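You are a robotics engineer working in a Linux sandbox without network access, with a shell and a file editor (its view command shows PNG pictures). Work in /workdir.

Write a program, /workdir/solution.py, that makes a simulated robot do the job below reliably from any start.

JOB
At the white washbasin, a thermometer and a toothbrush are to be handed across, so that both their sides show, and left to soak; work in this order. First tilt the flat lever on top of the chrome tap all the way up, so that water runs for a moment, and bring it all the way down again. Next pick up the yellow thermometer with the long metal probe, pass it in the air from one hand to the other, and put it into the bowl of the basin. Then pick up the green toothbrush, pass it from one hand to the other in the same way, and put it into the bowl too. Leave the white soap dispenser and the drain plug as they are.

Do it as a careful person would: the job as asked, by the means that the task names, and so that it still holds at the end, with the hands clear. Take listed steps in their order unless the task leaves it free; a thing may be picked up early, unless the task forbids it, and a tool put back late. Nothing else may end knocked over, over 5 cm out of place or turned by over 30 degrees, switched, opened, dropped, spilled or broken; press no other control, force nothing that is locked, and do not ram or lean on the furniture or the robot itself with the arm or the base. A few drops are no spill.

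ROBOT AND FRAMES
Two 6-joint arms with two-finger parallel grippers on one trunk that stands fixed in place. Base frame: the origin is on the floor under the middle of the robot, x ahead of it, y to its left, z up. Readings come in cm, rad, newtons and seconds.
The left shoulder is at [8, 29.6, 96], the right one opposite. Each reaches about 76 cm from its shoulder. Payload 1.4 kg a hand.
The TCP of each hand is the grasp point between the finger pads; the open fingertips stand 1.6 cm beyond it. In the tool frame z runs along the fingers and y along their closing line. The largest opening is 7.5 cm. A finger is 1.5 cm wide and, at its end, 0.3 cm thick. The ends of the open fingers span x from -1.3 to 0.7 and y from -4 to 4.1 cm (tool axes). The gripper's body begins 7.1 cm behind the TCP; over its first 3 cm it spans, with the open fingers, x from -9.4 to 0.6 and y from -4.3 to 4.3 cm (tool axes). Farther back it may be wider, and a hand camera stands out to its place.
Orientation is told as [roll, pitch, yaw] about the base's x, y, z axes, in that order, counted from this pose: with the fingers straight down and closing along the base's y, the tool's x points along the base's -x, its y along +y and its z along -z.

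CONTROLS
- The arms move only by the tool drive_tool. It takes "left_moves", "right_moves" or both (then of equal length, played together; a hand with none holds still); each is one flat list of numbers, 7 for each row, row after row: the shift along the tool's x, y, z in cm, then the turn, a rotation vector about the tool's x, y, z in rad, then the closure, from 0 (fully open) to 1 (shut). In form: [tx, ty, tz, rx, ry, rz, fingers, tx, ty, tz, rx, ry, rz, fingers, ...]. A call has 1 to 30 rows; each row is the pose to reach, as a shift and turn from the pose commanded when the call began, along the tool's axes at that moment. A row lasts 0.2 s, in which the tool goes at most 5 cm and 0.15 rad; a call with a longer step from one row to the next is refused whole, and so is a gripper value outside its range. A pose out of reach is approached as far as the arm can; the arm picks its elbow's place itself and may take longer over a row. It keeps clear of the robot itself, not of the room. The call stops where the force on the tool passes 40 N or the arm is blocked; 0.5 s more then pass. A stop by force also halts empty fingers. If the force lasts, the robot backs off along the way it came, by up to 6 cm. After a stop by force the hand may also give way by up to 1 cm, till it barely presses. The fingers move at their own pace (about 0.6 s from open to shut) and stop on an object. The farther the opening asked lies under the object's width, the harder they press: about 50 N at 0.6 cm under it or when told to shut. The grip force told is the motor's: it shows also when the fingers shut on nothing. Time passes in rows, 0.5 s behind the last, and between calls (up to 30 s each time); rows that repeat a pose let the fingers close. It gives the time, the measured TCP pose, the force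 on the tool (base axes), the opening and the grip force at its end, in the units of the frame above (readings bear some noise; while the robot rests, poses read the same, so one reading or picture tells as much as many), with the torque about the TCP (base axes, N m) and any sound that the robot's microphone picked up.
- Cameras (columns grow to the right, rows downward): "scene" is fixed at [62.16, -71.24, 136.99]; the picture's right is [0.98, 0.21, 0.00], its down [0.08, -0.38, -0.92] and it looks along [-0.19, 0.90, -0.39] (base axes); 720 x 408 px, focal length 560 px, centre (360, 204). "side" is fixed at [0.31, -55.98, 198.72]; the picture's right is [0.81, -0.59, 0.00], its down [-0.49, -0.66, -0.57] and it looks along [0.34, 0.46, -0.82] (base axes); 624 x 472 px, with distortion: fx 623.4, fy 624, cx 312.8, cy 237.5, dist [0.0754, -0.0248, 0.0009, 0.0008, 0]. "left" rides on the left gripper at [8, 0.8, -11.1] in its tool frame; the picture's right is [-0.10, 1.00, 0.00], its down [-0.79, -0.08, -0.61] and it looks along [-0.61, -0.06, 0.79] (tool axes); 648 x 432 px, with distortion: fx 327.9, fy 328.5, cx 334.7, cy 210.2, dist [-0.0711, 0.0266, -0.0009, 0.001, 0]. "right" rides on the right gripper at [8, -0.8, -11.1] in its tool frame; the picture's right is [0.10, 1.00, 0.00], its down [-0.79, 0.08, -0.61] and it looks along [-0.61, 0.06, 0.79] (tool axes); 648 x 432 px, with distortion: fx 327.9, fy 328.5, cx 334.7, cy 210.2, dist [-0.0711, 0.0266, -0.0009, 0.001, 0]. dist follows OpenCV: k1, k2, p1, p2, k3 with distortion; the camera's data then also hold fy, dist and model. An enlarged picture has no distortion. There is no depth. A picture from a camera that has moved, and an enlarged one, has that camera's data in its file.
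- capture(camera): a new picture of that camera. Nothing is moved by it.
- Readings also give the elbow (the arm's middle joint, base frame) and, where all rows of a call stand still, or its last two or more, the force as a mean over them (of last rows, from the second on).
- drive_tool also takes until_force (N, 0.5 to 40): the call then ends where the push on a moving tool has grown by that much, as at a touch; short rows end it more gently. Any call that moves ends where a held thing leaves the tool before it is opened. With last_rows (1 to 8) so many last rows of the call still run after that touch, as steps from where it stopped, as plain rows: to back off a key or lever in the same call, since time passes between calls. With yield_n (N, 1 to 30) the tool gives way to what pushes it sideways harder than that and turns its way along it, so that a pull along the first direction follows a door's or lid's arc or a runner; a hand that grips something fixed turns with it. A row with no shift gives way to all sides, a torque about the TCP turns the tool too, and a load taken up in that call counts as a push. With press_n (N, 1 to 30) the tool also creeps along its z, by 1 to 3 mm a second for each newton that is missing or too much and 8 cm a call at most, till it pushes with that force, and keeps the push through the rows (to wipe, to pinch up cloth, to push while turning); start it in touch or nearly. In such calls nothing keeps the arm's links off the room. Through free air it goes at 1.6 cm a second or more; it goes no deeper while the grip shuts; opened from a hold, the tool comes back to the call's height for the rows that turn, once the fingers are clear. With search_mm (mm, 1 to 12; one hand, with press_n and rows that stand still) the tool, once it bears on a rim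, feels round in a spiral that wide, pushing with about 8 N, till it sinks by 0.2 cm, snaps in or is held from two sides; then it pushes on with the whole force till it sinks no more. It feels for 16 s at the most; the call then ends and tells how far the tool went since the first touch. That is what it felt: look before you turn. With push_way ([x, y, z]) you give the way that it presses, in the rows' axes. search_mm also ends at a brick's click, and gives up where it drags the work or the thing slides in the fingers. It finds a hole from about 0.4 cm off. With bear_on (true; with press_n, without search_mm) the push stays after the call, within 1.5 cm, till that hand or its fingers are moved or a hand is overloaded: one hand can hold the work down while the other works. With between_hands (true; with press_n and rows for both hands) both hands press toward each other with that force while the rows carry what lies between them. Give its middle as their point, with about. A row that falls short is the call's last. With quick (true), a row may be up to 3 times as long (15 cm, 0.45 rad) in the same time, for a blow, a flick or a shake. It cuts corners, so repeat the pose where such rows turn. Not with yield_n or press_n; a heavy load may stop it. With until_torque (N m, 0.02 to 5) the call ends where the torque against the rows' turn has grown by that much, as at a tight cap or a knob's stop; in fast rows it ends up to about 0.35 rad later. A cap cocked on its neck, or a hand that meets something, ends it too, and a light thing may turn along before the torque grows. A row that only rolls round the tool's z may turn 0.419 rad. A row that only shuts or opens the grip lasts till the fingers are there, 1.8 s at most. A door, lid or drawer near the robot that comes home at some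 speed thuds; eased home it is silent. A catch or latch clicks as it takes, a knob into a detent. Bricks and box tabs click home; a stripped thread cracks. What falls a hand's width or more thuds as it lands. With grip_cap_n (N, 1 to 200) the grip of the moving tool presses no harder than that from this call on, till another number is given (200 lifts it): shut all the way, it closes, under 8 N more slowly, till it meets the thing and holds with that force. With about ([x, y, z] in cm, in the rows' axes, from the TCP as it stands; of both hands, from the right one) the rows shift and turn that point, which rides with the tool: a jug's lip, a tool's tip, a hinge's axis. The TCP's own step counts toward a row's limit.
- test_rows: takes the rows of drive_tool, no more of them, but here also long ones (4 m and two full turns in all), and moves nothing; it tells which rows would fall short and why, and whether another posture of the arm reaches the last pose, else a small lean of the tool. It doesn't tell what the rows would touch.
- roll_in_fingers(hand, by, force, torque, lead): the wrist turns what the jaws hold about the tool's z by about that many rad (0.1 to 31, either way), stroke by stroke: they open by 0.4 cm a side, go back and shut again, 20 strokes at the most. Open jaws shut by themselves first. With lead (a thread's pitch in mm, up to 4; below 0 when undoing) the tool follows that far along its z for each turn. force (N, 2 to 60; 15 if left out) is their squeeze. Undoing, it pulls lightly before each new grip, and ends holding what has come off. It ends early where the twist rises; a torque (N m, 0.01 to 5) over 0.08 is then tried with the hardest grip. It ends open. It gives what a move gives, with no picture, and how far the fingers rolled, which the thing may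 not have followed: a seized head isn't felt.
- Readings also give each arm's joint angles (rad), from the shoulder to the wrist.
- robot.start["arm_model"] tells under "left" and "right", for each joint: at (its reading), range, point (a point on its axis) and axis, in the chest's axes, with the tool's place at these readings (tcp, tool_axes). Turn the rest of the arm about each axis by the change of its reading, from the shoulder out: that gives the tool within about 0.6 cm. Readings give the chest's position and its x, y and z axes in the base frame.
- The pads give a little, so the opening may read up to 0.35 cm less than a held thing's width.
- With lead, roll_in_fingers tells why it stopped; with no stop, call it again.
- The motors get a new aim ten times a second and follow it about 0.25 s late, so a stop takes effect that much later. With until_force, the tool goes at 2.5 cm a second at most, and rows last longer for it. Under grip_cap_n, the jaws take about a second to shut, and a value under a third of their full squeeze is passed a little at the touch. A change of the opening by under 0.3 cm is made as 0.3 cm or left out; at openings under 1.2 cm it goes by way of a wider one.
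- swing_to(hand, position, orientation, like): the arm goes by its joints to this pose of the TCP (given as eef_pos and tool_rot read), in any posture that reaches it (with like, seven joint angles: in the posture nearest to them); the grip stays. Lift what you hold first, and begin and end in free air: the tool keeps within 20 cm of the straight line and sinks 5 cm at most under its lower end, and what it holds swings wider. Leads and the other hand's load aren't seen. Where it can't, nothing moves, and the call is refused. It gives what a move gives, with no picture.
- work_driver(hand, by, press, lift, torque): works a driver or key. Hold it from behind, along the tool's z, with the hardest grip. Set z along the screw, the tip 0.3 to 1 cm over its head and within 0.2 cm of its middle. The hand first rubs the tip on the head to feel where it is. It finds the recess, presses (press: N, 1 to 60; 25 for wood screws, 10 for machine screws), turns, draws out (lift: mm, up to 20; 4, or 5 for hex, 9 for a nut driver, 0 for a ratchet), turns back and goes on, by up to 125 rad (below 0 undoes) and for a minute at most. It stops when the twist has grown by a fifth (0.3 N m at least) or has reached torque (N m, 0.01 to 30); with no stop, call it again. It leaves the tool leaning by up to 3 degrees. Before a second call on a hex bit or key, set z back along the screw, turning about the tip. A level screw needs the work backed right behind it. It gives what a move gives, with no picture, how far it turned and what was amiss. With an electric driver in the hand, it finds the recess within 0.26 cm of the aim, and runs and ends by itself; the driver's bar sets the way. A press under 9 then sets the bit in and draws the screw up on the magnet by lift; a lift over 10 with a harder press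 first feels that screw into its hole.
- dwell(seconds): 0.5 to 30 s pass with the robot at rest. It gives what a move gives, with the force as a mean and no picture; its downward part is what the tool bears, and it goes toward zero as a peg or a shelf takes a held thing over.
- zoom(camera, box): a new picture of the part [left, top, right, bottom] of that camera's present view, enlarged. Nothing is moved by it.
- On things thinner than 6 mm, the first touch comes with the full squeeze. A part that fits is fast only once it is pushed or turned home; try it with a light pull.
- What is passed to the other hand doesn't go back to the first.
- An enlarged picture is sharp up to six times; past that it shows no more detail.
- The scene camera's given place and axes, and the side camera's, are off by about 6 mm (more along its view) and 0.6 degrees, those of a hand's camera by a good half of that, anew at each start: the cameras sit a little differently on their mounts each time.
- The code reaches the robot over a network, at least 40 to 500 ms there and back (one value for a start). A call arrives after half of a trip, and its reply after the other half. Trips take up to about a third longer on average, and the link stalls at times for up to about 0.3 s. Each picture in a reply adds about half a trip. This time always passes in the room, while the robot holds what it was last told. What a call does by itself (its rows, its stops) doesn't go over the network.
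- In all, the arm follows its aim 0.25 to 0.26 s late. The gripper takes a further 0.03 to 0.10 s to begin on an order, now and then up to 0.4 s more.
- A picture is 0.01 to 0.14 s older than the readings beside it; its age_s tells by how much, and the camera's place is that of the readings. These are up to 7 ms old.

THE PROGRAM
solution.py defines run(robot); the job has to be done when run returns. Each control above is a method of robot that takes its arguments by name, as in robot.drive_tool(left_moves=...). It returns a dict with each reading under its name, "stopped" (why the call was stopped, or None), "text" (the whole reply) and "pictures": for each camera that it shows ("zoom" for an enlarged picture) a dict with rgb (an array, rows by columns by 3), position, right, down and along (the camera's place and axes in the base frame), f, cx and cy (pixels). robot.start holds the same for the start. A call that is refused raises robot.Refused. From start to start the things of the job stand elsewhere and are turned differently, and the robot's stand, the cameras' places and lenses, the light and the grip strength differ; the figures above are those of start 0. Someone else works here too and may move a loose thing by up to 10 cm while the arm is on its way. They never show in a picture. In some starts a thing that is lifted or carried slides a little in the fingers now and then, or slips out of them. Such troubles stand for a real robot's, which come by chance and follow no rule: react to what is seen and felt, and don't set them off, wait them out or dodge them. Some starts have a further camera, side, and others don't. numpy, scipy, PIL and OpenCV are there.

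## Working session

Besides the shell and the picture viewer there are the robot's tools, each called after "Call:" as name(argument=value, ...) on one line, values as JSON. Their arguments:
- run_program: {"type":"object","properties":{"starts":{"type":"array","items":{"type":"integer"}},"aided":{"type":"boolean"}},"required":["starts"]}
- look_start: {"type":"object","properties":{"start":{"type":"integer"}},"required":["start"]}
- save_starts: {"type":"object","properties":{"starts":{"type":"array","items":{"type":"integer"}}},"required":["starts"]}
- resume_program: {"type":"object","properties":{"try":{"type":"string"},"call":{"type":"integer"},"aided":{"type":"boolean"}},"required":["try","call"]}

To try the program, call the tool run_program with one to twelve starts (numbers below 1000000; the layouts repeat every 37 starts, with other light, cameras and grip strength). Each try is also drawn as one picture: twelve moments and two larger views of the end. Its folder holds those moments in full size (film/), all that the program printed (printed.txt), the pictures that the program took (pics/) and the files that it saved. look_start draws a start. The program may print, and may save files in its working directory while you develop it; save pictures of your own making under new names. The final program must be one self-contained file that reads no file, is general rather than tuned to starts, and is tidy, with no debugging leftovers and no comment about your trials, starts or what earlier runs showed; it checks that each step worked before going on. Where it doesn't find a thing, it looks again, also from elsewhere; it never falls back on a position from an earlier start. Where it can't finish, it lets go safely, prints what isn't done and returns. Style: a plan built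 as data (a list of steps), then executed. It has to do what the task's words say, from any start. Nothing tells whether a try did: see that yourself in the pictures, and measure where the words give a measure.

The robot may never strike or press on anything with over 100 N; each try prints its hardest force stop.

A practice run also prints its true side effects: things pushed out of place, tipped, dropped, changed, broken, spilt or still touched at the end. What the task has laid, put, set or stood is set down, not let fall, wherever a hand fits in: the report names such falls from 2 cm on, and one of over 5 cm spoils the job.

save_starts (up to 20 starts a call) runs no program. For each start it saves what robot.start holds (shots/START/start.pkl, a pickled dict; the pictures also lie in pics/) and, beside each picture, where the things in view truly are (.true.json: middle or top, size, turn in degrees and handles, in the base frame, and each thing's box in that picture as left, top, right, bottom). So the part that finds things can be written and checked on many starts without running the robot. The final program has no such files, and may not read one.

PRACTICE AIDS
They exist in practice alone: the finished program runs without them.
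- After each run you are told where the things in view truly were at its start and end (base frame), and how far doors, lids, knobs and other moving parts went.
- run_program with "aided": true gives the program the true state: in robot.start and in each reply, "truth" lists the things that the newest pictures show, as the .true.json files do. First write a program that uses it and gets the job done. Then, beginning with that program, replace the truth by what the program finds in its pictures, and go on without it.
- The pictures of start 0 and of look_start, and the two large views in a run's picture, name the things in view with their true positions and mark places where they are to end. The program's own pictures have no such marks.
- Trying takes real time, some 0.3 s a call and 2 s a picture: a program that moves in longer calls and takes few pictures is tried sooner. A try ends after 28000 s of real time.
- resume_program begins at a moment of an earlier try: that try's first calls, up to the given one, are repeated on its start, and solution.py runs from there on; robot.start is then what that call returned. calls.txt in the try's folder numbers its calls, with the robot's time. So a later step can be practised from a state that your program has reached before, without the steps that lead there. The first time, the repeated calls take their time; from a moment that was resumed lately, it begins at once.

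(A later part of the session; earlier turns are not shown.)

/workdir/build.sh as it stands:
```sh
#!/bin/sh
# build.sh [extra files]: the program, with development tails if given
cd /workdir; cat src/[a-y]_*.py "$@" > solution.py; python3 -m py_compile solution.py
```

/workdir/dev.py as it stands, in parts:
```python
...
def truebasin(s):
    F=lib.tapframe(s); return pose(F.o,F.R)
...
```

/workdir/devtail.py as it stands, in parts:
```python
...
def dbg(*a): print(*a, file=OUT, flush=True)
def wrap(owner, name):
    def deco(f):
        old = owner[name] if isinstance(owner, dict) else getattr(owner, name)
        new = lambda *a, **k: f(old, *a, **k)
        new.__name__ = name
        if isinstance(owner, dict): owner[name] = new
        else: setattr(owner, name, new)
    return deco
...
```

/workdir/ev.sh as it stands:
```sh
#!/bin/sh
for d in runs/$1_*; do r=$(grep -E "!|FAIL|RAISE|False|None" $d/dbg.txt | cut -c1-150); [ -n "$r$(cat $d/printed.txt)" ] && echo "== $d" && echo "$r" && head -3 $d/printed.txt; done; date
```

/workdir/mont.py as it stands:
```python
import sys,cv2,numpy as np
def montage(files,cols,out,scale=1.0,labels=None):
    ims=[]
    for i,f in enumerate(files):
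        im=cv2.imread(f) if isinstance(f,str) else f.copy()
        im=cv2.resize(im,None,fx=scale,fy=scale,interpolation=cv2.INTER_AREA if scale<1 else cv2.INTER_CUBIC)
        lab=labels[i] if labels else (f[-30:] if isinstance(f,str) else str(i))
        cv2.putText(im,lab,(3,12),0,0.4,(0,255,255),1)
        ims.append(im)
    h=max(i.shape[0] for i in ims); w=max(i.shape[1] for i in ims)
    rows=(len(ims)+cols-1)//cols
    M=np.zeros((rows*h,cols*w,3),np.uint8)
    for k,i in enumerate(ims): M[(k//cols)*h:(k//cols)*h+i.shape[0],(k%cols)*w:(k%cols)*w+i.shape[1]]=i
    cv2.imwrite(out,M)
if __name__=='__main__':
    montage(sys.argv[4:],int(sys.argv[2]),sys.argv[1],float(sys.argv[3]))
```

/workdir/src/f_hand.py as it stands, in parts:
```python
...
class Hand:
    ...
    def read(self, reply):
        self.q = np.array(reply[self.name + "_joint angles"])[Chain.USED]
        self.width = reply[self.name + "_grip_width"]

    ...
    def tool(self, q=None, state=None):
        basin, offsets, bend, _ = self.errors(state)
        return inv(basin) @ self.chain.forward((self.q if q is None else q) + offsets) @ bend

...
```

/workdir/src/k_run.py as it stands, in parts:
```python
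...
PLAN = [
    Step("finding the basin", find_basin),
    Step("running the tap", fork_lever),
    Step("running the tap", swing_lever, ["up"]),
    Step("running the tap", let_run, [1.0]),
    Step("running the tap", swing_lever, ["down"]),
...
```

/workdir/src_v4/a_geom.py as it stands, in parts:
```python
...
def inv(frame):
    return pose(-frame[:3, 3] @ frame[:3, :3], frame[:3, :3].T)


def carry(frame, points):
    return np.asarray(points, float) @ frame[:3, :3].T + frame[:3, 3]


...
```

```bash
cd /workdir && cat > t54.py <<'E'
"""t54.py RUNS: when the plug moved"""
import pickle,sys,numpy as np
for run in sys.argv[1:]:
    LOG,V=pickle.load(open(run+'/dev.pkl','rb')); last=None; out=[]
    for i,(c,a,r,*_) in enumerate(LOG):
        for t in r.get('truth') or []:
            if t['name']=='pop-up plug':
                z=t['centre'][2]
                if last is not None and abs(z-last[1])>0.06: out.append(f'{last[0]}->{i+1}: {z-last[1]:.2f}')
                last=(i+1,z)
    print(run[5:],out)
E
python3 t54.py runs/019_*; for d in runs/019_*; do echo "== $d"; grep -E "DROP at|RAISE|FAIL|plan_pick.*None|False|plan_lay.*None" $d/dbg.txt | cut -c1-100 | tr '\n' ';'; echo; done; for s in 64 212; do grep -A14 "DROP at" runs/019_start$s/dbg.txt | cut -c1-150; done
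```

```text
019_start208 ['11->12: -0.10']
019_start210 ['11->12: -0.10', '105->106: -0.20']
019_start212 ['10->11: -0.10', '49->50: -0.70']
019_start214 ['11->12: -0.10']
019_start216 ['11->12: -0.10', '49->50: -0.70']
019_start218 ['10->11: -0.10']
019_start220 ['12->13: -0.10', '33->34: -1.00', '55->56: -0.10']
019_start64 ['10->11: -0.10', '49->50: -0.70']
== runs/019_start208
DROP PLAN {'name': 'toothbrush', 'giver': False, 'share': 0.8986492638472676, 'done': False};DROP at [-28.06   1.27  83.33] 82;  RAISED Setback('the toothbrush slipped out of the fingers') ;  take_up right False;  close_in right False;
== runs/019_start210
DROP PLAN {'name': 'toothbrush', 'giver': False, 'share': 0.6193562545344619, 'done': False};  close_in left False;  RAISED Setback('the thermometer slipped out of the fingers') ;DROP at [-19.05  -6.54  81.42] 105;  RAISED Setback('the toothbrush slipped out of the fingers') ;
== runs/019_start212
DROP PLAN {'name': 'thermometer', 'giver': False, 'share': 0.6163213231740385, 'done': False};DROP at [-21.76  -0.47  88.  ] 49;  RAISED Setback('the thermometer slipped out of the fingers') ;  plan_pick 4.5s None;
== runs/019_start214
DROP PLAN {'name': 'thermometer', 'giver': False, 'share': 0.7539736892268613, 'done': False};DROP at [-22.12  -6.98  84.71] 49;  RAISED Setback('the thermometer slipped out of the fingers') ;
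== runs/019_start216
DROP PLAN {'name': 'thermometer', 'giver': False, 'share': 0.6468035738439405, 'done': False};DROP at [-19.01  -7.09  82.24] 49;  RAISED Setback('the thermometer slipped out of the fingers') ;  close_in right False;  close_in right False;  close_in right False;  close_in right False;  close_in right False;  close_in right False;  RAISED Setback("the thermometer couldn't be picked up") ;  plan_pick 3.8s None;
== runs/019_start218
DROP PLAN {'name': 'thermometer', 'giver': False, 'share': 0.3938597128904698, 'done': False};DROP at [-18.31   8.23  90.46] 51;  RAISED Setback('the thermometer slipped out of the fingers') ;  close_in right False;  close_in left False;
== runs/019_start220
DROP PLAN {'name': 'thermometer', 'giver': True, 'share': 0.3833159053774699, 'done': False};DROP at [-17.73   6.    93.79] 33;  RAISED Setback('the thermometer slipped out of the fingers') ;  close_in left False;
== runs/019_start64
DROP PLAN {'name': 'thermometer', 'giver': False, 'share': 0.6163213231740385, 'done': False};DROP at [-19.94   0.82  85.63] 49;  RAISED Setback('the thermometer slipped out of the fingers') ;  close_in right False;  plan_pick 4.7s None;
DROP at [-19.94   0.82  85.63] 49
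  RAISED Setback('the thermometer slipped out of the fingers') 
STEP make_safe call 51 t 144.2
  grip 53 right 7.5 -> 7.49 0.1 at [-32.95   0.04 106.  ] moved [-0.01 -0.02  0.07] F [-0.1  1.2 -1.8]
STEP pick_up thermometer call 53 t 151.7
  look 55 right 123456 56 at [-33.02   0.06 105.89] step [0.01 0.   0.03] [ 0.  -0.2  0.3]
    spot toothbrush [-2.8  9.4 86.2] 97 v5.2 err [ 0.71 -0.06 -0.41] yaw -1 tilt 0
  look 57 left 0235 35 at [-9.28 35.15 96.42] step [-0.06 -0.2  -0.44] [-0.2 -0.6 -0.3]
    spot toothbrush [-3.3  7.7 86.3] 98 v0.8 err [ 0.21 -1.75 -0.29] yaw -0 tilt 0
  look 59 right 01234 50 at [-29.92   6.94 101.74] step [-0.06 -0.1   0.2 ] [0.1 0.  0.3]
    spot thermometer [-23.    0.8  76.9] -104 v0.9 err [ 0.32 -0.12  0.13] yaw -2 tilt 95
    spot toothbrush [-2.7  7.8 86.3] 97 v0.8 err [ 0.79 -1.68 -0.33] yaw -1 tilt 0
  plan_pick 3.8s ('[-2.6 -0.2  0.6] x[-0.84  0.16 -0.52] z[ 0.54  0.25 -0.8 ]', np.float64(4.2))
  look 61 right 02 9 at [-21.17   6.57  82.46] step [-0.53  0.13  0.03] [ 0.8  0.3 -0.3]
    spot thermometer [-24.3  -2.5  76.2] -102 v1.1 err [-0.82 -3.32  0.02] yaw -0 tilt 95
DROP at [-21.76  -0.47  88.  ] 49
  RAISED Setback('the thermometer slipped out of the fingers') 
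STEP make_safe call 51 t 152.3
  grip 53 right 7.5 -> 7.48 0.0 at [-33.04  -0.05 106.13] moved [-0.05  0.04  0.25] F [ 2.5 -2.2  1.5]
STEP pick_up thermometer call 53 t 160.2
  look 55 right 12345 46 at [-32.88  -0.04 106.13] step [ 0.07 -0.11  0.05] [0.2 0.  0.3]
    spot toothbrush [-2.9  9.3 86.2] 97 v4.9 err [ 0.62 -0.11 -0.38] yaw -1 tilt 0
  look 57 left 0235 40 at [-9.04 34.94 96.25] step [ 0.04 -0.09 -0.1 ] [-0.2 -0.3 -0.2]
    spot toothbrush [-3.5  8.7 86.3] 98 v5.4 err [-0.   -0.72 -0.33] yaw -0 tilt 0
  look 59 right 0124 45 at [-29.82   7.13 101.81] step [-0.14  0.06  0.18] [ 0.1 -0.   0.1]
    spot thermometer [-23.1  -1.9  76.8] -104 v0.9 err [ 0.42 -0.19 -0.2 ] yaw -1 tilt 147
    spot toothbrush [-2.8  8.8 86.3] 98 v5.4 err [ 0.67 -0.62 -0.34] yaw -0 tilt 0
  plan_pick 4.5s None
STEP pass_across thermometer call 59 t 169.2
STEP lay_in_bowl thermometer call 59 t 169.2
```

```bash
cd /workdir && cat > t55.py <<'E'
"""t55.py RUNS: where real slips happened and where the thing ended"""
from dev import *
import sys
for run in sys.argv[1:]:
    if not os.path.exists(run+'/dev.pkl'): continue
    txt=open(run+'/dbg.txt').read()
    if 'slipped' not in txt: continue
    LOG,V=pickle.load(open(run+'/dev.pkl','rb')); B=inv(truebasin(int(run.split('start')[1])%37))
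    for i,(c,a,r,*_) in enumerate(LOG):
        if r.get('stopped') and 'left the tool' in r['stopped']:
            h='left' if 'left hand' in r['stopped'] else 'right'
            g=max(j for j in range(i) if LOG[j][2].get(h+'_grip_force',99)<10)+1
            while 'time' not in LOG[g][2] or h+'_eef_pos' not in LOG[g][2]: g+=1
            t=[t for k in range(i,min(i+8,len(LOG))) for t in LOG[k][2].get('truth') or [] if t['name']=='bath thermometer']
            print(run[5:],i+1,h,'grip at',carry(B,LOG[g][2][h+'_eef_pos']).round(1),'slip at',carry(B,r[h+'_eef_pos']).round(1),t and (carry(B,t[-1]['centre']).round(1),t[-1]['tilt']))
E
python3 t55.py runs/01[2-9]_*
```

```text
012_start52 36 left grip at [ 0.9 23.8 87.5] slip at [-10.3  18.4  90.3] (array([-17.8,   0.6,  76.4]), 2)
012_start64 36 left grip at [ 2.9 20.6 88.1] slip at [-6.9 16.7 92. ] (array([-0.1, 14.8, 86.4]), 1)
013_start7 35 left grip at [-1.  24.8 87.1] slip at [-2.2 26.8 90.5] (array([ 1. , 19.4, 86.4]), 1)
013_start7 70 left grip at [-15.6   4.1  77.8] slip at [-21.6   1.8  93.1] (array([-19.4,  -0.1,  76.6]), 3)
017_start147 32 left grip at [ 0.3 11.3 88.2] slip at [-4.8 15.7 93.9] (array([-1.5, 18.6, 86.4]), 1)
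017_start153 30 left grip at [-0.3 17.6 87.4] slip at [-0.4 19.3 90.3] (array([ 0.5, 11.5, 86.4]), 1)
018_start190 29 left grip at [-0.1 17.5 87.5] slip at [-0.2 19.6 90.8] []
019_start210 37 left grip at [ 0.2 23.5 87.8] slip at [-1.9 23.7 90.8] (array([ 1.3, 17.1, 86.3]), 1)
```

```bash
cd /workdir && cat > x6.py <<'E'


# ======== development only: thermometer only, let fall once on the way to the pass, to practise the recovery
PLAN[:] = [s for s in PLAN if 'tap' not in s.part and 'toothbrush' not in s.part]
_chance = {}
@wrap(Hand, 'drive')
def _(old, self, path, opening=None, push=None, rest=1):
    path = list(path)
    if not _chance:
        g = np.random.default_rng(int(self.cell.robot.start['pictures']['left']['rgb'].astype(int).sum()))
        _chance.update(x=g.uniform(-17, -6), done=False)
    if self.load is not None and not _chance['done'] and self.load.taker is None and len(path) > 11:
        _chance['done'] = True
        n = next((i for i, q in enumerate(path) if self.tool(q)[0, 3] < _chance['x']), len(path) - 1)
        old(self, path[:n + 1], opening, push, 0); dbg('DROP at', self.tool()[:3, 3], self.cell.calls)
        old(self, [self.q], self.width + 0.5, None, 1); old(self, [self.q], 0, None, 3)
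    return old(self, path, opening, push, rest)
E
./build.sh devtail.py x6.py
```

```text
(no output)
```

Call:
run_program(starts=[222,223,224,225,226,227,228,229,230,231,232,233], aided=true)

```text
start 222: the program ran to its end; ended at 151 s after 66 calls; force stops 0; side effects: none; picture: runs/020_start222/film.png
truly, at the start (base frame, cm): basin tap lever middle [68.9, -1.8, 100.6], turned to -0.0 degrees (shut 0.0, open 28.0); bath thermometer middle [59.5, 14.1, 86.3], turned 120.0 degrees; washbasin middle [58.8, -12.4, 79.8], turned 45.0 degrees; toothbrush middle [43.9, 8.5, 86.6], turned -138.0 degrees; toilet roll middle [42.4, 24.7, 67.7], turned 45.0 degrees; flush plate small button middle [35.3, 40.1, 103.8], slid to -0.0 (shut 0.0, open 0.3); washstand upper drawer middle [50.3, -20.8, 67.9], slid to 0.0 (shut 0.0, open 26.0); pop-up plug middle [59.0, -14.5, 77.7], slid to 0.0 (shut 0.0, open 1.4); bath thermometer button middle [63.4, 7.1, 87.3], slid to -0.0 (shut 0.0, open 0.3); flush plate large button middle [28.5, 47.0, 103.8], slid to -0.0 (shut 0.0, open 0.3); basin tap collar middle [70.1, -0.6, 98.9], turned to -0.0 degrees (shut -45.0, open 45.0)
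truly, at the end (base frame, cm): basin tap lever middle [68.9, -1.8, 100.6], turned to -0.0 degrees (shut 0.0, open 28.0); bath thermometer middle [53.2, -17.5, 76.5], turned 129.0 degrees; washbasin middle [58.8, -12.4, 79.8], turned 45.0 degrees; toothbrush middle [43.9, 8.5, 86.6], turned -138.0 degrees; flush plate small button middle [35.3, 40.1, 103.8], slid to -0.0 (shut 0.0, open 0.3); toilet roll middle [42.4, 24.7, 67.7], turned 45.0 degrees; bath thermometer button middle [58.3, -23.6, 77.7], slid to -0.0 (shut 0.0, open 0.3); flush plate large button middle [28.5, 47.0, 103.8], slid to -0.0 (shut 0.0, open 0.3); pop-up plug middle [59.0, -14.5, 77.7], slid to 0.0 (shut 0.0, open 1.4); basin tap collar middle [70.1, -0.6, 98.9], turned to -0.0 degrees (shut -45.0, open 45.0); washstand upper drawer middle [50.3, -20.8, 67.9], slid to 0.0 (shut 0.0, open 26.0); white hand soap dispenser pump middle [85.3, -12.5, 102.7], slid to -0.0 (shut 0.0, open 1.4); hand soap dispenser middle [84.5, -12.1, 92.9], turned 45.0 degrees
truly, parts that move: basin tap lever turns from 0 (shut) to 28 (open) degrees: -0 at the start, -0 to -0 on the way, -0 at the end; flush plate small button slides from 0 (shut) to 3 (open) mm: -0 at the start, -0 to -0 on the way, -0 at the end; washstand upper drawer slides from 0 (shut) to 260 (open) mm: 0 at the start, 0 to 0 on the way, 0 at the end; pop-up plug slides from 0 (shut) to 14 (open) mm: 0 at the start, 0 to 0 on the way, 0 at the end; bath thermometer button slides from 0 (shut) to 3 (open) mm: -0 at the start, -0 to 0.1 on the way, -0 at the end; flush plate large button slides from 0 (shut) to 3 (open) mm: -0 at the start, -0 to -0 on the way, -0 at the end; basin tap collar turns from -45 (shut) to 45 (open) degrees: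 -0 at the start, -0 to -0 on the way, -0 at the end; white hand soap dispenser pump slides from 0 (shut) to 14 (open) mm: -0 at the start, -0 to -0 on the way, -0 at the end

start 223: the program ran to its end; ended at 148 s after 65 calls; force stops 0; side effects: none; picture: runs/020_start223/film.png
truly, at the start (base frame, cm): basin tap lever middle [65.4, 1.8, 100.6], turned to -0.0 degrees (shut 0.0, open 28.0); bath thermometer middle [58.4, 13.8, 86.3], turned 129.0 degrees; washbasin middle [55.2, -8.9, 79.8], turned 45.0 degrees; toothbrush middle [53.2, 9.7, 86.6], turned 135.0 degrees; toilet roll middle [38.9, 28.3, 67.7], turned 45.0 degrees; washstand upper drawer middle [46.8, -17.2, 67.9], slid to 0.0 (shut 0.0, open 26.0); flush plate small button middle [31.8, 43.7, 103.8], slid to -0.0 (shut 0.0, open 0.3); pop-up plug middle [55.5, -11.0, 77.7], slid to 0.0 (shut 0.0, open 1.4); bath thermometer button middle [63.5, 7.6, 87.3], slid to -0.0 (shut 0.0, open 0.3); flush plate large button middle [24.9, 50.5, 103.8], slid to -0.0 (shut 0.0, open 0.3); basin tap collar middle [66.6, 3.0, 98.9], turned to -0.0 degrees (shut -45.0, open 45.0)
truly, at the end (base frame, cm): basin tap lever middle [65.4, 1.8, 100.6], turned to -0.0 degrees (shut 0.0, open 28.0); bath thermometer middle [48.5, -14.9, 76.8], turned 135.0 degrees; washbasin middle [55.2, -8.9, 79.8], turned 45.0 degrees; toothbrush middle [53.2, 9.7, 86.6], turned 135.0 degrees; flush plate small button middle [31.8, 43.7, 103.8], slid to -0.0 (shut 0.0, open 0.3); toilet roll middle [38.9, 28.3, 67.7], turned 45.0 degrees; flush plate large button middle [24.9, 50.5, 103.8], slid to -0.0 (shut 0.0, open 0.3); bath thermometer button middle [54.1, -20.6, 76.3], slid to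 -0.0 (shut 0.0, open 0.3); pop-up plug middle [55.5, -11.0, 77.7], slid to 0.0 (shut 0.0, open 1.4); basin tap collar middle [66.6, 3.0, 98.9], turned to -0.0 degrees (shut -45.0, open 45.0); washstand upper drawer middle [46.8, -17.2, 67.9], slid to 0.0 (shut 0.0, open 26.0); white hand soap dispenser pump middle [86.3, -13.7, 102.7], slid to -0.0 (shut 0.0, open 1.4)
truly, parts that move: basin tap lever turns from 0 (shut) to 28 (open) degrees: -0 at the start, -0 to -0 on the way, -0 at the end; washstand upper drawer slides from 0 (shut) to 260 (open) mm: 0 at the start, 0 to 0 on the way, 0 at the end; flush plate small button slides from 0 (shut) to 3 (open) mm: -0 at the start, -0 to -0 on the way, -0 at the end; pop-up plug slides from 0 (shut) to 14 (open) mm: 0 at the start, 0 to 0 on the way, 0 at the end; bath thermometer button slides from 0 (shut) to 3 (open) mm: -0 at the start, -0 to 0.1 on the way, -0 at the end; flush plate large button slides from 0 (shut) to 3 (open) mm: -0 at the start, -0 to -0 on the way, -0 at the end; basin tap collar turns from -45 (shut) to 45 (open) degrees: -0 at the start, -0 to -0 on the way, -0 at the end; white hand soap dispenser pump slides from 0 (shut) to 14 (open) mm: -0 at the start, -0 to -0 on the way, -0 at the end

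start 224: the program ran to its end; ended at 147 s after 65 calls; force stops 0; side effects: none; picture: runs/020_start224/film.png
truly, at the start (base frame, cm): basin tap lever middle [65.4, 1.8, 100.6], turned to -0.0 degrees (shut 0.0, open 28.0); bath thermometer middle [58.0, 13.4, 86.3], turned 143.0 degrees; washbasin middle [55.2, -8.9, 79.8], turned 45.0 degrees; toothbrush middle [47.7, 15.2, 86.6], turned 135.0 degrees; toilet roll middle [38.9, 28.3, 67.7], turned 45.0 degrees; washstand upper drawer middle [46.8, -17.2, 67.9], slid to 0.0 (shut 0.0, open 26.0); pop-up plug middle [55.5, -11.0, 77.7], slid to 0.0 (shut 0.0, open 1.4); flush plate small button middle [31.8, 43.7, 103.8], slid to -0.0 (shut 0.0, open 0.3); flush plate large button middle [24.9, 50.5, 103.8], slid to -0.0 (shut 0.0, open 0.3); basin tap collar middle [66.6, 3.0, 98.9], turned to -0.0 degrees (shut -45.0, open 45.0)
truly, at the end (base frame, cm): basin tap lever middle [65.4, 1.8, 100.6], turned to -0.0 degrees (shut 0.0, open 28.0); bath thermometer middle [48.7, -14.6, 76.8], turned 135.0 degrees; washbasin middle [55.2, -8.9, 79.8], turned 45.0 degrees; toothbrush middle [47.7, 15.2, 86.6], turned 135.0 degrees; flush plate small button middle [31.8, 43.7, 103.8], slid to -0.0 (shut 0.0, open 0.3); toilet roll middle [38.9, 28.3, 67.7], turned 45.0 degrees; bath thermometer button middle [54.3, -20.3, 76.2], slid to -0.0 (shut 0.0, open 0.3); flush plate large button middle [24.9, 50.5, 103.8], slid to -0.0 (shut 0.0, open 0.3); pop-up plug middle [55.5, -11.0, 77.7], slid to 0.0 (shut 0.0, open 1.4); basin tap collar middle [66.6, 3.0, 98.9], turned to -0.0 degrees (shut -45.0, open 45.0); washstand upper drawer middle [46.8, -17.2, 67.9], slid to 0.0 (shut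 0.0, open 26.0); white hand soap dispenser pump middle [80.8, -8.0, 102.7], slid to -0.0 (shut 0.0, open 1.4); hand soap dispenser middle [80.0, -7.6, 92.9], turned 45.0 degrees
truly, parts that move: basin tap lever turns from 0 (shut) to 28 (open) degrees: -0 at the start, -0 to -0 on the way, -0 at the end; washstand upper drawer slides from 0 (shut) to 260 (open) mm: 0 at the start, 0 to 0 on the way, 0 at the end; pop-up plug slides from 0 (shut) to 14 (open) mm: 0 at the start, 0 to 0 on the way, 0 at the end; flush plate small button slides from 0 (shut) to 3 (open) mm: -0 at the start, -0 to -0 on the way, -0 at the end; flush plate large button slides from 0 (shut) to 3 (open) mm: -0 at the start, -0 to -0 on the way, -0 at the end; basin tap collar turns from -45 (shut) to 45 (open) degrees: -0 at the start, -0 to -0 on the way, -0 at the end; white hand soap dispenser pump slides from 0 (shut) to 14 (open) mm: -0 at the start, -0 to -0 on the way, -0 at the end; bath thermometer button slides from 0 (shut) to 3 (open) mm: -0 at the start, -0 to 0.7 on the way, -0 at the end

start 225: the program ran to its end; ended at 162 s after 66 calls; force stops 0; side effects: none; picture: runs/020_start225/film.png
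truly, at the start (base frame, cm): basin tap lever middle [65.4, 1.8, 100.6], turned to -0.0 degrees (shut 0.0, open 28.0); bath thermometer middle [59.5, 12.7, 86.3], turned 135.0 degrees; washbasin middle [55.2, -8.9, 79.8], turned 45.0 degrees; toothbrush middle [55.8, 8.5, 86.6], turned 141.0 degrees; toilet roll middle [38.9, 28.3, 67.7], turned 45.0 degrees; washstand upper drawer middle [46.8, -17.2, 67.9], slid to 0.0 (shut 0.0, open 26.0); pop-up plug middle [55.5, -11.0, 77.7], slid to 0.0 (shut 0.0, open 1.4); flush plate small button middle [31.8, 43.7, 103.8], slid to -0.0 (shut 0.0, open 0.3); bath thermometer button middle [65.2, 7.1, 87.3], slid to -0.0 (shut 0.0, open 0.3); flush plate large button middle [24.9, 50.5, 103.8], slid to -0.0 (shut 0.0, open 0.3); basin tap collar middle [66.6, 3.0, 98.9], turned to -0.0 degrees (shut -45.0, open 45.0)
truly, at the end (base frame, cm): basin tap lever middle [65.4, 1.8, 100.6], turned to -0.0 degrees (shut 0.0, open 28.0); bath thermometer middle [48.8, -12.9, 76.5], turned 121.0 degrees; washbasin middle [55.2, -8.9, 79.8], turned 45.0 degrees; toothbrush middle [55.8, 8.5, 86.6], turned 141.0 degrees; flush plate small button middle [31.8, 43.7, 103.8], slid to -0.0 (shut 0.0, open 0.3); toilet roll middle [38.9, 28.3, 67.7], turned 45.0 degrees; bath thermometer button middle [52.9, -19.7, 77.7], slid to -0.0 (shut 0.0, open 0.3); flush plate large button middle [24.9, 50.5, 103.8], slid to -0.0 (shut 0.0, open 0.3); pop-up plug middle [55.5, -11.0, 77.7], slid to 0.0 (shut 0.0, open 1.4); basin tap collar middle [66.6, 3.0, 98.9], turned to -0.0 degrees (shut -45.0, open 45.0); washstand upper drawer middle [46.8, -17.2, 67.9], slid to 0.0 (shut 0.0, open 26.0); white hand soap dispenser pump middle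 [87.2, -14.8, 102.7], slid to -0.0 (shut 0.0, open 1.4)
truly, parts that move: basin tap lever turns from 0 (shut) to 28 (open) degrees: -0 at the start, -0 to -0 on the way, -0 at the end; washstand upper drawer slides from 0 (shut) to 260 (open) mm: 0 at the start, 0 to 0 on the way, 0 at the end; pop-up plug slides from 0 (shut) to 14 (open) mm: 0 at the start, 0 to 0 on the way, 0 at the end; flush plate small button slides from 0 (shut) to 3 (open) mm: -0 at the start, -0 to -0 on the way, -0 at the end; bath thermometer button slides from 0 (shut) to 3 (open) mm: -0 at the start, -0 to -0 on the way, -0 at the end; flush plate large button slides from 0 (shut) to 3 (open) mm: -0 at the start, -0 to -0 on the way, -0 at the end; basin tap collar turns from -45 (shut) to 45 (open) degrees: -0 at the start, -0 to -0 on the way, -0 at the end; white hand soap dispenser pump slides from 0 (shut) to 14 (open) mm: -0 at the start, -0 to -0 on the way, -0 at the end

start 226: the program ran to its end; ended at 141 s after 63 calls; force stops 0; side effects: none; picture: runs/020_start226/film.png
truly, at the start (base frame, cm): basin tap lever middle [65.4, 1.8, 100.6], turned to -0.0 degrees (shut 0.0, open 28.0); bath thermometer middle [55.9, 14.8, 86.3], turned 135.0 degrees; washbasin middle [55.2, -8.9, 79.8], turned 45.0 degrees; toothbrush middle [52.5, 10.4, 86.6], turned 135.0 degrees; toilet roll middle [38.9, 28.3, 67.7], turned 45.0 degrees; washstand upper drawer middle [46.8, -17.2, 67.9], slid to 0.0 (shut 0.0, open 26.0); bath thermometer button middle [61.6, 9.1, 87.3], slid to -0.0 (shut 0.0, open 0.3); pop-up plug middle [55.5, -11.0, 77.7], slid to 0.0 (shut 0.0, open 1.4); flush plate small button middle [31.8, 43.7, 103.8], slid to -0.0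 (shut 0.0, open 0.3); flush plate large button middle [24.9, 50.5, 103.8], slid to -0.0 (shut 0.0, open 0.3); basin tap collar middle [66.6, 3.0, 98.9], turned to -0.0 degrees (shut -45.0, open 45.0)
truly, at the end (base frame, cm): basin tap lever middle [65.4, 1.8, 100.6], turned to -0.0 degrees (shut 0.0, open 28.0); bath thermometer middle [51.0, -14.3, 76.4], turned 143.0 degrees; washbasin middle [55.2, -8.9, 79.8], turned 45.0 degrees; toothbrush middle [52.5, 10.4, 86.6], turned 135.0 degrees; flush plate small button middle [31.8, 43.7, 103.8], slid to -0.0 (shut 0.0, open 0.3); toilet roll middle [38.9, 28.3, 67.7], turned 45.0 degrees; flush plate large button middle [24.9, 50.5, 103.8], slid to -0.0 (shut 0.0, open 0.3); bath thermometer button middle [57.4, -19.0, 77.6], slid to -0.0 (shut 0.0, open 0.3); pop-up plug middle [55.5, -11.0, 77.5], slid to 0.14 (shut 0.0, open 1.4); basin tap collar middle [66.6, 3.0, 98.9], turned to -0.0 degrees (shut -45.0, open 45.0); washstand upper drawer middle [46.8, -17.2, 67.9], slid to 0.0 (shut 0.0, open 26.0); white hand soap dispenser pump middle [85.6, -13.0, 102.7], slid to -0.0 (shut 0.0, open 1.4); hand soap dispenser middle [84.8, -12.4, 92.9], turned 45.0 degrees
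truly, parts that move: basin tap lever turns from 0 (shut) to 28 (open) degrees: -0 at the start, -0 to -0 on the way, -0 at the end; washstand upper drawer slides from 0 (shut) to 260 (open) mm: 0 at the start, 0 to 0 on the way, 0 at the end; bath thermometer button slides from 0 (shut) to 3 (open) mm: -0 at the start, -0 to 0.6 on the way, -0 at the end; pop-up plug slides from 0 (shut) to 14 (open) mm: 0 at the start, 0 to 1.4 on the way, 1.4 at the end; flush plate small button slides from 0 (shut) to 3 (open) mm: -0 at the start, -0 to -0 on the way, -0 at the end; flush plate large button slides from 0 (shut) to 3 (open) mm: -0 at the start, -0 to -0 on the way, -0 at the end; basin tap collar turns from -45 (shut) to 45 (open) degrees: -0 at the start, -0 to -0 on the way, -0 at the end; white hand soap dispenser pump slides from 0 (shut) to 14 (open) mm: -0 at the start, -0 to -0 on the way, -0 at the end

start 227: the program ran to its end; ended at 149 s after 67 calls; force stops 0; side effects: none; picture: runs/020_start227/film.png
truly, at the start (base frame, cm): basin tap lever middle [65.4, 1.8, 100.6], turned to -0.0 degrees (shut 0.0, open 28.0); bath thermometer middle [60.1, 11.2, 86.3], turned -37.0 degrees; washbasin middle [55.2, -8.9, 79.8], turned 45.0 degrees; toothbrush middle [53.9, 9.0, 86.6], turned 135.0 degrees; bath thermometer button middle [53.7, 16.1, 87.3], slid to -0.0 (shut 0.0, open 0.3); toilet roll middle [38.9, 28.3, 67.7], turned 45.0 degrees; washstand upper drawer middle [46.8, -17.2, 67.9], slid to 0.0 (shut 0.0, open 26.0); pop-up plug middle [55.5, -11.0, 77.7], slid to 0.0 (shut 0.0, open 1.4); flush plate small button middle [31.8, 43.7, 103.8], slid to -0.0 (shut 0.0, open 0.3); flush plate large button middle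 [24.9, 50.5, 103.8], slid to -0.0 (shut 0.0, open 0.3); basin tap collar middle [66.6, 3.0, 98.9], turned to -0.0 degrees (shut -45.0, open 45.0)
truly, at the end (base frame, cm): basin tap lever middle [65.4, 1.8, 100.6], turned to -0.0 degrees (shut 0.0, open 28.0); bath thermometer middle [50.3, -13.9, 76.7], turned -44.0 degrees; washbasin middle [55.2, -8.9, 79.8], turned 45.0 degrees; toothbrush middle [55.0, 10.1, 86.3], turned 140.0 degrees; flush plate small button middle [31.8, 43.7, 103.8], slid to -0.0 (shut 0.0, open 0.3); toilet roll middle [38.9, 28.3, 67.7], turned 45.0 degrees; flush plate large button middle [24.9, 50.5, 103.8], slid to -0.0 (shut 0.0, open 0.3); bath thermometer button middle [44.5, -8.3, 76.2], slid to -0.0 (shut 0.0, open 0.3); pop-up plug middle [55.5, -11.0, 77.5], slid to 0.15 (shut 0.0, open 1.4); basin tap collar middle [66.6, 3.0, 98.9], turned to -0.0 degrees (shut -45.0, open 45.0); washstand upper drawer middle [46.8, -17.2, 67.9], slid to 0.0 (shut 0.0, open 26.0); white hand soap dispenser pump middle [87.1, -14.8, 102.7], slid to -0.0 (shut 0.0, open 1.4)
truly, parts that move: basin tap lever turns from 0 (shut) to 28 (open) degrees: -0 at the start, -0 to -0 on the way, -0 at the end; bath thermometer button slides from 0 (shut) to 3 (open) mm: -0 at the start, -0 to 0.6 on the way, -0 at the end; washstand upper drawer slides from 0 (shut) to 260 (open) mm: 0 at the start, 0 to 0 on the way, 0 at the end; pop-up plug slides from 0 (shut) to 14 (open) mm: 0 at the start, 0 to 1.5 on the way, 1.5 at the end; flush plate small button slides from 0 (shut) to 3 (open) mm: -0 at the start, -0 to -0 on the way, -0 at the end; flush plate large button slides from 0 (shut) to 3 (open) mm: -0 at the start, -0 to -0 on the way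, -0 at the end; basin tap collar turns from -45 (shut) to 45 (open) degrees: -0 at the start, -0 to -0 on the way, -0 at the end; white hand soap dispenser pump slides from 0 (shut) to 14 (open) mm: -0 at the start, -0 to -0 on the way, -0 at the end

start 228: the program ran to its end; ended at 135 s after 61 calls; force stops 0; side effects: none; picture: runs/020_start228/film.png
truly, at the start (base frame, cm): basin tap lever middle [65.4, 1.8, 100.6], turned to -0.0 degrees (shut 0.0, open 28.0); bath thermometer middle [61.5, 12.1, 86.3], turned -43.0 degrees; washbasin middle [55.2, -8.9, 79.8], turned 45.0 degrees; toothbrush middle [52.3, 10.6, 86.6], turned 135.0 degrees; bath thermometer button middle [55.6, 17.6, 87.2], slid to -0.0 (shut 0.0, open 0.3); toilet roll middle [38.9, 28.3, 67.7], turned 45.0 degrees; washstand upper drawer middle [46.8, -17.2, 67.9], slid to 0.0 (shut 0.0, open 26.0); pop-up plug middle [55.5, -11.0, 77.7], slid to 0.0 (shut 0.0, open 1.4); flush plate small button middle [31.8, 43.7, 103.8], slid to -0.0 (shut 0.0, open 0.3); flush plate large button middle [24.9, 50.5, 103.8], slid to -0.0 (shut 0.0, open 0.3); basin tap collar middle [66.6, 3.0, 98.9], turned to -0.0 degrees (shut -45.0, open 45.0)
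truly, at the end (base frame, cm): basin tap lever middle [65.4, 1.8, 100.6], turned to -0.0 degrees (shut 0.0, open 28.0); bath thermometer middle [51.0, -14.4, 76.5], turned 145.0 degrees; washbasin middle [55.2, -8.9, 79.8], turned 45.0 degrees; toothbrush middle [52.6, 11.1, 86.6], turned 139.0 degrees; flush plate small button middle [31.8, 43.7, 103.8], slid to -0.0 (shut 0.0, open 0.3); toilet roll middle [38.9, 28.3, 67.7], turned 45.0 degrees; flush plate large button middle [24.9, 50.5, 103.8], slid to -0.0 (shut 0.0, open 0.3); bath thermometer button middle [57.5, -18.9, 77.6], slid to -0.0 (shut 0.0, open 0.3); pop-up plug middle [55.5, -11.0, 77.7], slid to -0.0 (shut 0.0, open 1.4); basin tap collar middle [66.6, 3.0, 98.9], turned to -0.0 degrees (shut -45.0, open 45.0); washstand upper drawer middle [46.8, -17.2, 67.9], slid to 0.0 (shut 0.0, open 26.0); white hand soap dispenser pump middle [85.4, -12.6, 102.7], slid to -0.0 (shut 0.0, open 1.4)
truly, parts that move: basin tap lever turns from 0 (shut) to 28 (open) degrees: -0 at the start, -0 to -0 on the way, -0 at the end; bath thermometer button slides from 0 (shut) to 3 (open) mm: -0 at the start, -0 to 0.1 on the way, -0 at the end; washstand upper drawer slides from 0 (shut) to 260 (open) mm: 0 at the start, 0 to 0 on the way, 0 at the end; pop-up plug slides from 0 (shut) to 14 (open) mm: 0 at the start, 0 to 0 on the way, -0 at the end; flush plate small button slides from 0 (shut) to 3 (open) mm: -0 at the start, -0 to -0 on the way, -0 at the end; flush plate large button slides from 0 (shut) to 3 (open) mm: -0 at the start, -0 to -0 on the way, -0 at the end; basin tap collar turns from -45 (shut) to 45 (open) degrees: -0 at the start, -0 to -0 on the way, -0 at the end; white hand soap dispenser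 pump slides from 0 (shut) to 14 (open) mm: -0 at the start, -0 to -0 on the way, -0 at the end

start 229: the program ran to its end; ended at 154 s after 70 calls; force stops 0; side effects: none; picture: runs/020_start229/film.png
truly, at the start (base frame, cm): basin tap lever middle [65.4, 1.8, 100.6], turned to -0.0 degrees (shut 0.0, open 28.0); bath thermometer middle [53.6, 14.4, 86.4], turned -46.0 degrees; washbasin middle [55.2, -8.9, 79.8], turned 45.0 degrees; toothbrush middle [52.6, 10.3, 86.6], turned 135.0 degrees; bath thermometer button middle [48.1, 20.2, 87.3], slid to -0.0 (shut 0.0, open 0.3); toilet roll middle [38.9, 28.3, 67.7], turned 45.0 degrees; washstand upper drawer middle [46.8, -17.2, 67.9], slid to 0.0 (shut 0.0, open 26.0); pop-up plug middle [55.5, -11.0, 77.7], slid to 0.0 (shut 0.0, open 1.4); flush plate small button middle [31.8, 43.7, 103.8], slid to -0.0 (shut 0.0, open 0.3); flush plate large button middle [24.9, 50.5, 103.8], slid to -0.0 (shut 0.0, open 0.3); basin tap collar middle [66.6, 3.0, 98.9], turned to -0.0 degrees (shut -45.0, open 45.0)
truly, at the end (base frame, cm): basin tap lever middle [65.4, 1.8, 100.6], turned to -0.0 degrees (shut 0.0, open 28.0); bath thermometer middle [50.5, -16.1, 76.8], turned -45.0 degrees; washbasin middle [55.2, -8.9, 79.8], turned 45.0 degrees; toothbrush middle [52.6, 10.3, 86.6], turned 135.0 degrees; flush plate small button middle [31.8, 43.7, 103.8], slid to -0.0 (shut 0.0, open 0.3); toilet roll middle [38.9, 28.3, 67.7], turned 45.0 degrees; bath thermometer button middle [44.7, -10.5, 76.2], slid to -0.0 (shut 0.0, open 0.3); flush plate large button middle [24.9, 50.5, 103.8], slid to -0.0 (shut 0.0, open 0.3); pop-up plug middle [55.5, -11.0, 77.7], slid to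 0.0 (shut 0.0, open 1.4); basin tap collar middle [66.6, 3.0, 98.9], turned to -0.0 degrees (shut -45.0, open 45.0); washstand upper drawer middle [46.8, -17.2, 67.9], slid to 0.0 (shut 0.0, open 26.0); white hand soap dispenser pump middle [85.7, -13.1, 102.7], slid to -0.0 (shut 0.0, open 1.4)
truly, parts that move: basin tap lever turns from 0 (shut) to 28 (open) degrees: -0 at the start, -0 to -0 on the way, -0 at the end; bath thermometer button slides from 0 (shut) to 3 (open) mm: -0 at the start, -0 to -0 on the way, -0 at the end; washstand upper drawer slides from 0 (shut) to 260 (open) mm: 0 at the start, 0 to 0 on the way, 0 at the end; pop-up plug slides from 0 (shut) to 14 (open) mm: 0 at the start, 0 to 0 on the way, 0 at the end; flush plate small button slides from 0 (shut) to 3 (open) mm: -0 at the start, -0 to -0 on the way, -0 at the end; flush plate large button slides from 0 (shut) to 3 (open) mm: -0 at the start, -0 to -0 on the way, -0 at the end; basin tap collar turns from -45 (shut) to 45 (open) degrees: -0 at the start, -0 to -0 on the way, -0 at the end; white hand soap dispenser pump slides from 0 (shut) to 14 (open) mm: -0 at the start, -0 to -0 on the way, -0 at the end

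start 230: the program ran to its end; ended at 233 s after 74 calls; force stops 1, the hardest at 41 N; side effects: thermometer was dropped, not set down; bath thermometer was let fall 13 cm into its place; picture: runs/020_start230/film.png
truly, at the start (base frame, cm): basin tap lever middle [68.9, -1.8, 100.6], turned to -0.0 degrees (shut 0.0, open 28.0); bath thermometer middle [58.5, 12.2, 86.3], turned 135.0 degrees; washbasin middle [58.8, -12.4, 79.8], turned 45.0 degrees; toothbrush middle [55.1, 7.8, 86.6], turned 135.0 degrees; toilet roll middle [42.4, 24.7, 67.7], turned 45.0 degrees; flush plate small button middle [35.3, 40.1, 103.8], slid to -0.0 (shut 0.0, open 0.3); washstand upper drawer middle [50.3, -20.8, 67.9], slid to 0.0 (shut 0.0, open 26.0); pop-up plug middle [59.0, -14.5, 77.7], slid to 0.0 (shut 0.0, open 1.4); bath thermometer button middle [64.2, 6.5, 87.3], slid to -0.0 (shut 0.0, open 0.3); flush plate large button middle [28.5, 47.0, 103.8], slid to -0.0 (shut 0.0, open 0.3); basin tap collar middle [70.1, -0.6, 98.9], turned to -0.0 degrees (shut -45.0, open 45.0)
truly, at the end (base frame, cm): basin tap lever middle [68.9, -1.8, 100.6], turned to -0.0 degrees (shut 0.0, open 28.0); bath thermometer middle [51.7, -12.1, 77.3], turned -165.0 degrees; washbasin middle [58.8, -12.4, 79.8], turned 45.0 degrees; toothbrush middle [57.2, 7.9, 86.3], turned 132.0 degrees; flush plate small button middle [35.3, 40.1, 103.8], slid to -0.0 (shut 0.0, open 0.3); toilet roll middle [42.4, 24.7, 67.7], turned 45.0 degrees; flush plate large button middle [28.5, 47.0, 103.8], slid to -0.0 (shut 0.0, open 0.3); pop-up plug middle [59.0, -14.5, 77.3], slid to 0.4 (shut 0.0, open 1.4); bath thermometer button middle [59.7, -10.9, 77.7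], slid to -0.0 (shut 0.0, open 0.3); basin tap collar middle [70.1, -0.6, 98.9], turned to -0.0 degrees (shut -45.0, open 45.0); washstand upper drawer middle [50.3, -20.8, 67.9], slid to 0.0 (shut 0.0, open 26.0); white hand soap dispenser pump middle [88.2, -15.4, 102.7], slid to -0.0 (shut 0.0, open 1.4); hand soap dispenser middle [87.4, -15.0, 92.9], turned 45.0 degrees
truly, parts that move: basin tap lever turns from 0 (shut) to 28 (open) degrees: -0 at the start, -0 to -0 on the way, -0 at the end; flush plate small button slides from 0 (shut) to 3 (open) mm: -0 at the start, -0 to -0 on the way, -0 at the end; washstand upper drawer slides from 0 (shut) to 260 (open) mm: 0 at the start, 0 to 0 on the way, 0 at the end; pop-up plug slides from 0 (shut) to 14 (open) mm: 0 at the start, 0 to 4 on the way, 4 at the end; bath thermometer button slides from 0 (shut) to 3 (open) mm: -0 at the start, -0 to -0 on the way, -0 at the end; flush plate large button slides from 0 (shut) to 3 (open) mm: -0 at the start, -0 to -0 on the way, -0 at the end; basin tap collar turns from -45 (shut) to 45 (open) degrees: -0 at the start, -0 to -0 on the way, -0 at the end; white hand soap dispenser pump slides from 0 (shut) to 14 (open) mm: -0 at the start, -0 to -0 on the way, -0 at the end
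Not done: handing the thermometer across into the bowl, taking the hands away (no hand can get at the thermometer).

start 231: the program ran to its end; ended at 178 s after 84 calls; force stops 0; side effects: none; picture: runs/020_start231/film.png
truly, at the start (base frame, cm): basin tap lever middle [65.4, 1.8, 100.6], turned to -0.0 degrees (shut 0.0, open 28.0); bath thermometer middle [57.4, 16.1, 86.3], turned -43.0 degrees; washbasin middle [55.2, -8.9, 79.8], turned 45.0 degrees; toothbrush middle [52.6, 10.4, 86.6], turned 135.0 degrees; bath thermometer button middle [51.6, 21.6, 87.2], slid to -0.0 (shut 0.0, open 0.3); toilet roll middle [38.9, 28.3, 67.7], turned 45.0 degrees; washstand upper drawer middle [46.8, -17.2, 67.9], slid to 0.0 (shut 0.0, open 26.0); flush plate small button middle [31.8, 43.7, 103.8], slid to -0.0 (shut 0.0, open 0.3); pop-up plug middle [55.5, -11.0, 77.7], slid to 0.0 (shut 0.0, open 1.4); flush plate large button middle [24.9, 50.5, 103.8], slid to -0.0 (shut 0.0, open 0.3); basin tap collar middle [66.6, 3.0, 98.9], turned to -0.0 degrees (shut -45.0, open 45.0)
truly, at the end (base frame, cm): basin tap lever middle [65.4, 1.8, 100.6], turned to -0.0 degrees (shut 0.0, open 28.0); bath thermometer middle [50.2, -16.6, 76.8], turned -33.0 degrees; washbasin middle [55.2, -8.9, 79.8], turned 45.0 degrees; toothbrush middle [52.7, 10.5, 86.6], turned 136.0 degrees; flush plate small button middle [31.8, 43.7, 103.8], slid to -0.0 (shut 0.0, open 0.3); bath thermometer button middle [43.4, -12.2, 76.4], slid to -0.0 (shut 0.0, open 0.3); flush plate large button middle [24.9, 50.5, 103.8], slid to -0.0 (shut 0.0, open 0.3); pop-up plug middle [55.5, -11.0, 77.7], slid to 0.0 (shut 0.0, open 1.4); basin tap collar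 middle [66.6, 3.0, 98.9], turned to -0.0 degrees (shut -45.0, open 45.0); washstand upper drawer middle [46.8, -17.2, 67.9], slid to 0.0 (shut 0.0, open 26.0); white hand soap dispenser pump middle [85.7, -13.0, 102.7], slid to -0.0 (shut 0.0, open 1.4)
truly, parts that move: basin tap lever turns from 0 (shut) to 28 (open) degrees: -0 at the start, -0 to -0 on the way, -0 at the end; bath thermometer button slides from 0 (shut) to 3 (open) mm: -0 at the start, -0 to -0 on the way, -0 at the end; washstand upper drawer slides from 0 (shut) to 260 (open) mm: 0 at the start, 0 to 0 on the way, 0 at the end; flush plate small button slides from 0 (shut) to 3 (open) mm: -0 at the start, -0 to -0 on the way, -0 at the end; pop-up plug slides from 0 (shut) to 14 (open) mm: 0 at the start, 0 to 0 on the way, 0 at the end; flush plate large button slides from 0 (shut) to 3 (open) mm: -0 at the start, -0 to -0 on the way, -0 at the end; basin tap collar turns from -45 (shut) to 45 (open) degrees: -0 at the start, -0 to -0 on the way, -0 at the end; white hand soap dispenser pump slides from 0 (shut) to 14 (open) mm: -0 at the start, -0 to -0 on the way, -0 at the end

start 232: the program ran to its end; ended at 230 s after 102 calls; force stops 0; side effects: none; picture: runs/020_start232/film.png
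truly, at the start (base frame, cm): basin tap lever middle [65.4, 1.8, 100.6], turned to -0.0 degrees (shut 0.0, open 28.0); bath thermometer middle [58.4, 15.0, 86.3], turned 124.0 degrees; washbasin middle [55.2, -8.9, 79.8], turned 45.0 degrees; toothbrush middle [52.1, 10.9, 86.6], turned 135.0 degrees; toilet roll middle [38.9, 28.3, 67.7], turned 45.0 degrees; washstand upper drawer middle [46.8, -17.2, 67.9], slid to 0.0 (shut 0.0, open 26.0); flush plate small button middle [31.8, 43.7, 103.8], slid to -0.0 (shut 0.0, open 0.3); pop-up plug middle [55.5, -11.0, 77.7], slid to 0.0 (shut 0.0, open 1.4); bath thermometer button middle [62.9, 8.4, 87.3], slid to -0.0 (shut 0.0, open 0.3); flush plate large button middle [24.9, 50.5, 103.8], slid to -0.0 (shut 0.0, open 0.3); basin tap collar middle [66.6, 3.0, 98.9], turned to -0.0 degrees (shut -45.0, open 45.0)
truly, at the end (base frame, cm): basin tap lever middle [65.4, 1.8, 100.6], turned to -0.0 degrees (shut 0.0, open 28.0); bath thermometer middle [49.4, -16.1, 76.9], turned 148.0 degrees; washbasin middle [55.2, -8.9, 79.8], turned 45.0 degrees; toothbrush middle [52.1, 10.9, 86.6], turned 135.0 degrees; flush plate small button middle [31.8, 43.7, 103.8], slid to -0.0 (shut 0.0, open 0.3); toilet roll middle [38.9, 28.3, 67.7], turned 45.0 degrees; flush plate large button middle [24.9, 50.5, 103.8], slid to -0.0 (shut 0.0, open 0.3); bath thermometer button middle [56.2, -20.4, 76.2], slid to -0.0 (shut 0.0, open 0.3); pop-up plug middle [55.5, -11.0, 76.8], slid to 0.87 (shut 0.0, open 1.4); basin tap collar middle [66.6, 3.0, 98.9], turned to -0.0 degrees (shut -45.0, open 45.0); washstand upper drawer middle [46.8, -17.2, 67.9], slid to 0.0 (shut 0.0, open 26.0); white hand soap dispenser pump middle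 [85.2, -12.4, 102.7], slid to -0.0 (shut 0.0, open 1.4); hand soap dispenser middle [84.4, -12.0, 92.9], turned 45.0 degrees
truly, parts that move: basin tap lever turns from 0 (shut) to 28 (open) degrees: -0 at the start, -0 to -0 on the way, -0 at the end; washstand upper drawer slides from 0 (shut) to 260 (open) mm: 0 at the start, 0 to 0 on the way, 0 at the end; flush plate small button slides from 0 (shut) to 3 (open) mm: -0 at the start, -0 to -0 on the way, -0 at the end; pop-up plug slides from 0 (shut) to 14 (open) mm: 0 at the start, 0 to 8.7 on the way, 8.7 at the end; bath thermometer button slides from 0 (shut) to 3 (open) mm: -0 at the start, -0 to -0 on the way, -0 at the end; flush plate large button slides from 0 (shut) to 3 (open) mm: -0 at the start, -0 to -0 on the way, -0 at the end; basin tap collar turns from -45 (shut) to 45 (open) degrees: -0 at the start, -0 to -0 on the way, -0 at the end; white hand soap dispenser pump slides from 0 (shut) to 14 (open) mm: -0 at the start, -0 to -0 on the way, -0 at the end

start 233: the program ran to its end; ended at 142 s after 63 calls; force stops 0; side effects: none; picture: runs/020_start233/film.png
truly, at the start (base frame, cm): basin tap lever middle [68.9, -1.8, 100.6], turned to -0.0 degrees (shut 0.0, open 28.0); bath thermometer middle [56.3, 16.0, 86.3], turned -46.0 degrees; washbasin middle [58.8, -12.4, 79.8], turned 45.0 degrees; toothbrush middle [56.3, 6.6, 86.6], turned 135.0 degrees; bath thermometer button middle [50.8, 21.8, 87.2], slid to -0.0 (shut 0.0, open 0.3); toilet roll middle [42.4, 24.7, 67.7], turned 45.0 degrees; flush plate small button middle [35.3, 40.1, 103.8], slid to -0.0 (shut 0.0, open 0.3); washstand upper drawer middle [50.3, -20.8, 67.9], slid to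 0.0 (shut 0.0, open 26.0); pop-up plug middle [59.0, -14.5, 77.7], slid to 0.0 (shut 0.0, open 1.4); flush plate large button middle [28.5, 47.0, 103.8], slid to -0.0 (shut 0.0, open 0.3); basin tap collar middle [70.1, -0.6, 98.9], turned to -0.0 degrees (shut -45.0, open 45.0)
truly, at the end (base frame, cm): basin tap lever middle [68.9, -1.8, 100.6], turned to 0.0 degrees (shut 0.0, open 28.0); bath thermometer middle [51.9, -18.2, 76.8], turned 136.0 degrees; washbasin middle [58.8, -12.4, 79.8], turned 45.0 degrees; toothbrush middle [56.5, 6.9, 86.6], turned 137.0 degrees; flush plate small button middle [35.3, 40.1, 103.8], slid to -0.0 (shut 0.0, open 0.3); toilet roll middle [42.4, 24.7, 67.7], turned 45.0 degrees; bath thermometer button middle [57.7, -23.8, 76.2], slid to -0.0 (shut 0.0, open 0.3); flush plate large button middle [28.5, 47.0, 103.8], slid to -0.0 (shut 0.0, open 0.3); pop-up plug middle [59.0, -14.5, 77.7], slid to 0.0 (shut 0.0, open 1.4); basin tap collar middle [70.1, -0.6, 98.9], turned to -0.0 degrees (shut -45.0, open 45.0); washstand upper drawer middle [50.3, -20.8, 67.9], slid to 0.0 (shut 0.0, open 26.0); white hand soap dispenser pump middle [89.4, -16.8, 102.7], slid to -0.0 (shut 0.0, open 1.4)
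truly, parts that move: basin tap lever turns from 0 (shut) to 28 (open) degrees: -0 at the start, -0 to -0 on the way, 0 at the end; bath thermometer button slides from 0 (shut) to 3 (open) mm: -0 at the start, -0 to 2.1 on the way, -0 at the end; flush plate small button slides from 0 (shut) to 3 (open) mm: -0 at the start, -0 to -0 on the way, -0 at the end; washstand upper drawer slides from 0 (shut) to 260 (open) mm: 0 at the start, 0 to 0 on the way, 0 at the end; pop-up plug slides from 0 (shut) to 14 (open) mm: 0 at the start, 0 to 0 on the way, 0 at the end; flush plate large button slides from 0 (shut) to 3 (open) mm: -0 at the start, -0 to -0 on the way, -0 at the end; basin tap collar turns from -45 (shut) to 45 (open) degrees: -0 at the start, -0 to -0 on the way, -0 at the end; white hand soap dispenser pump slides from 0 (shut) to 14 (open) mm: -0 at the start, -0 to -0 on the way, -0 at the end
```

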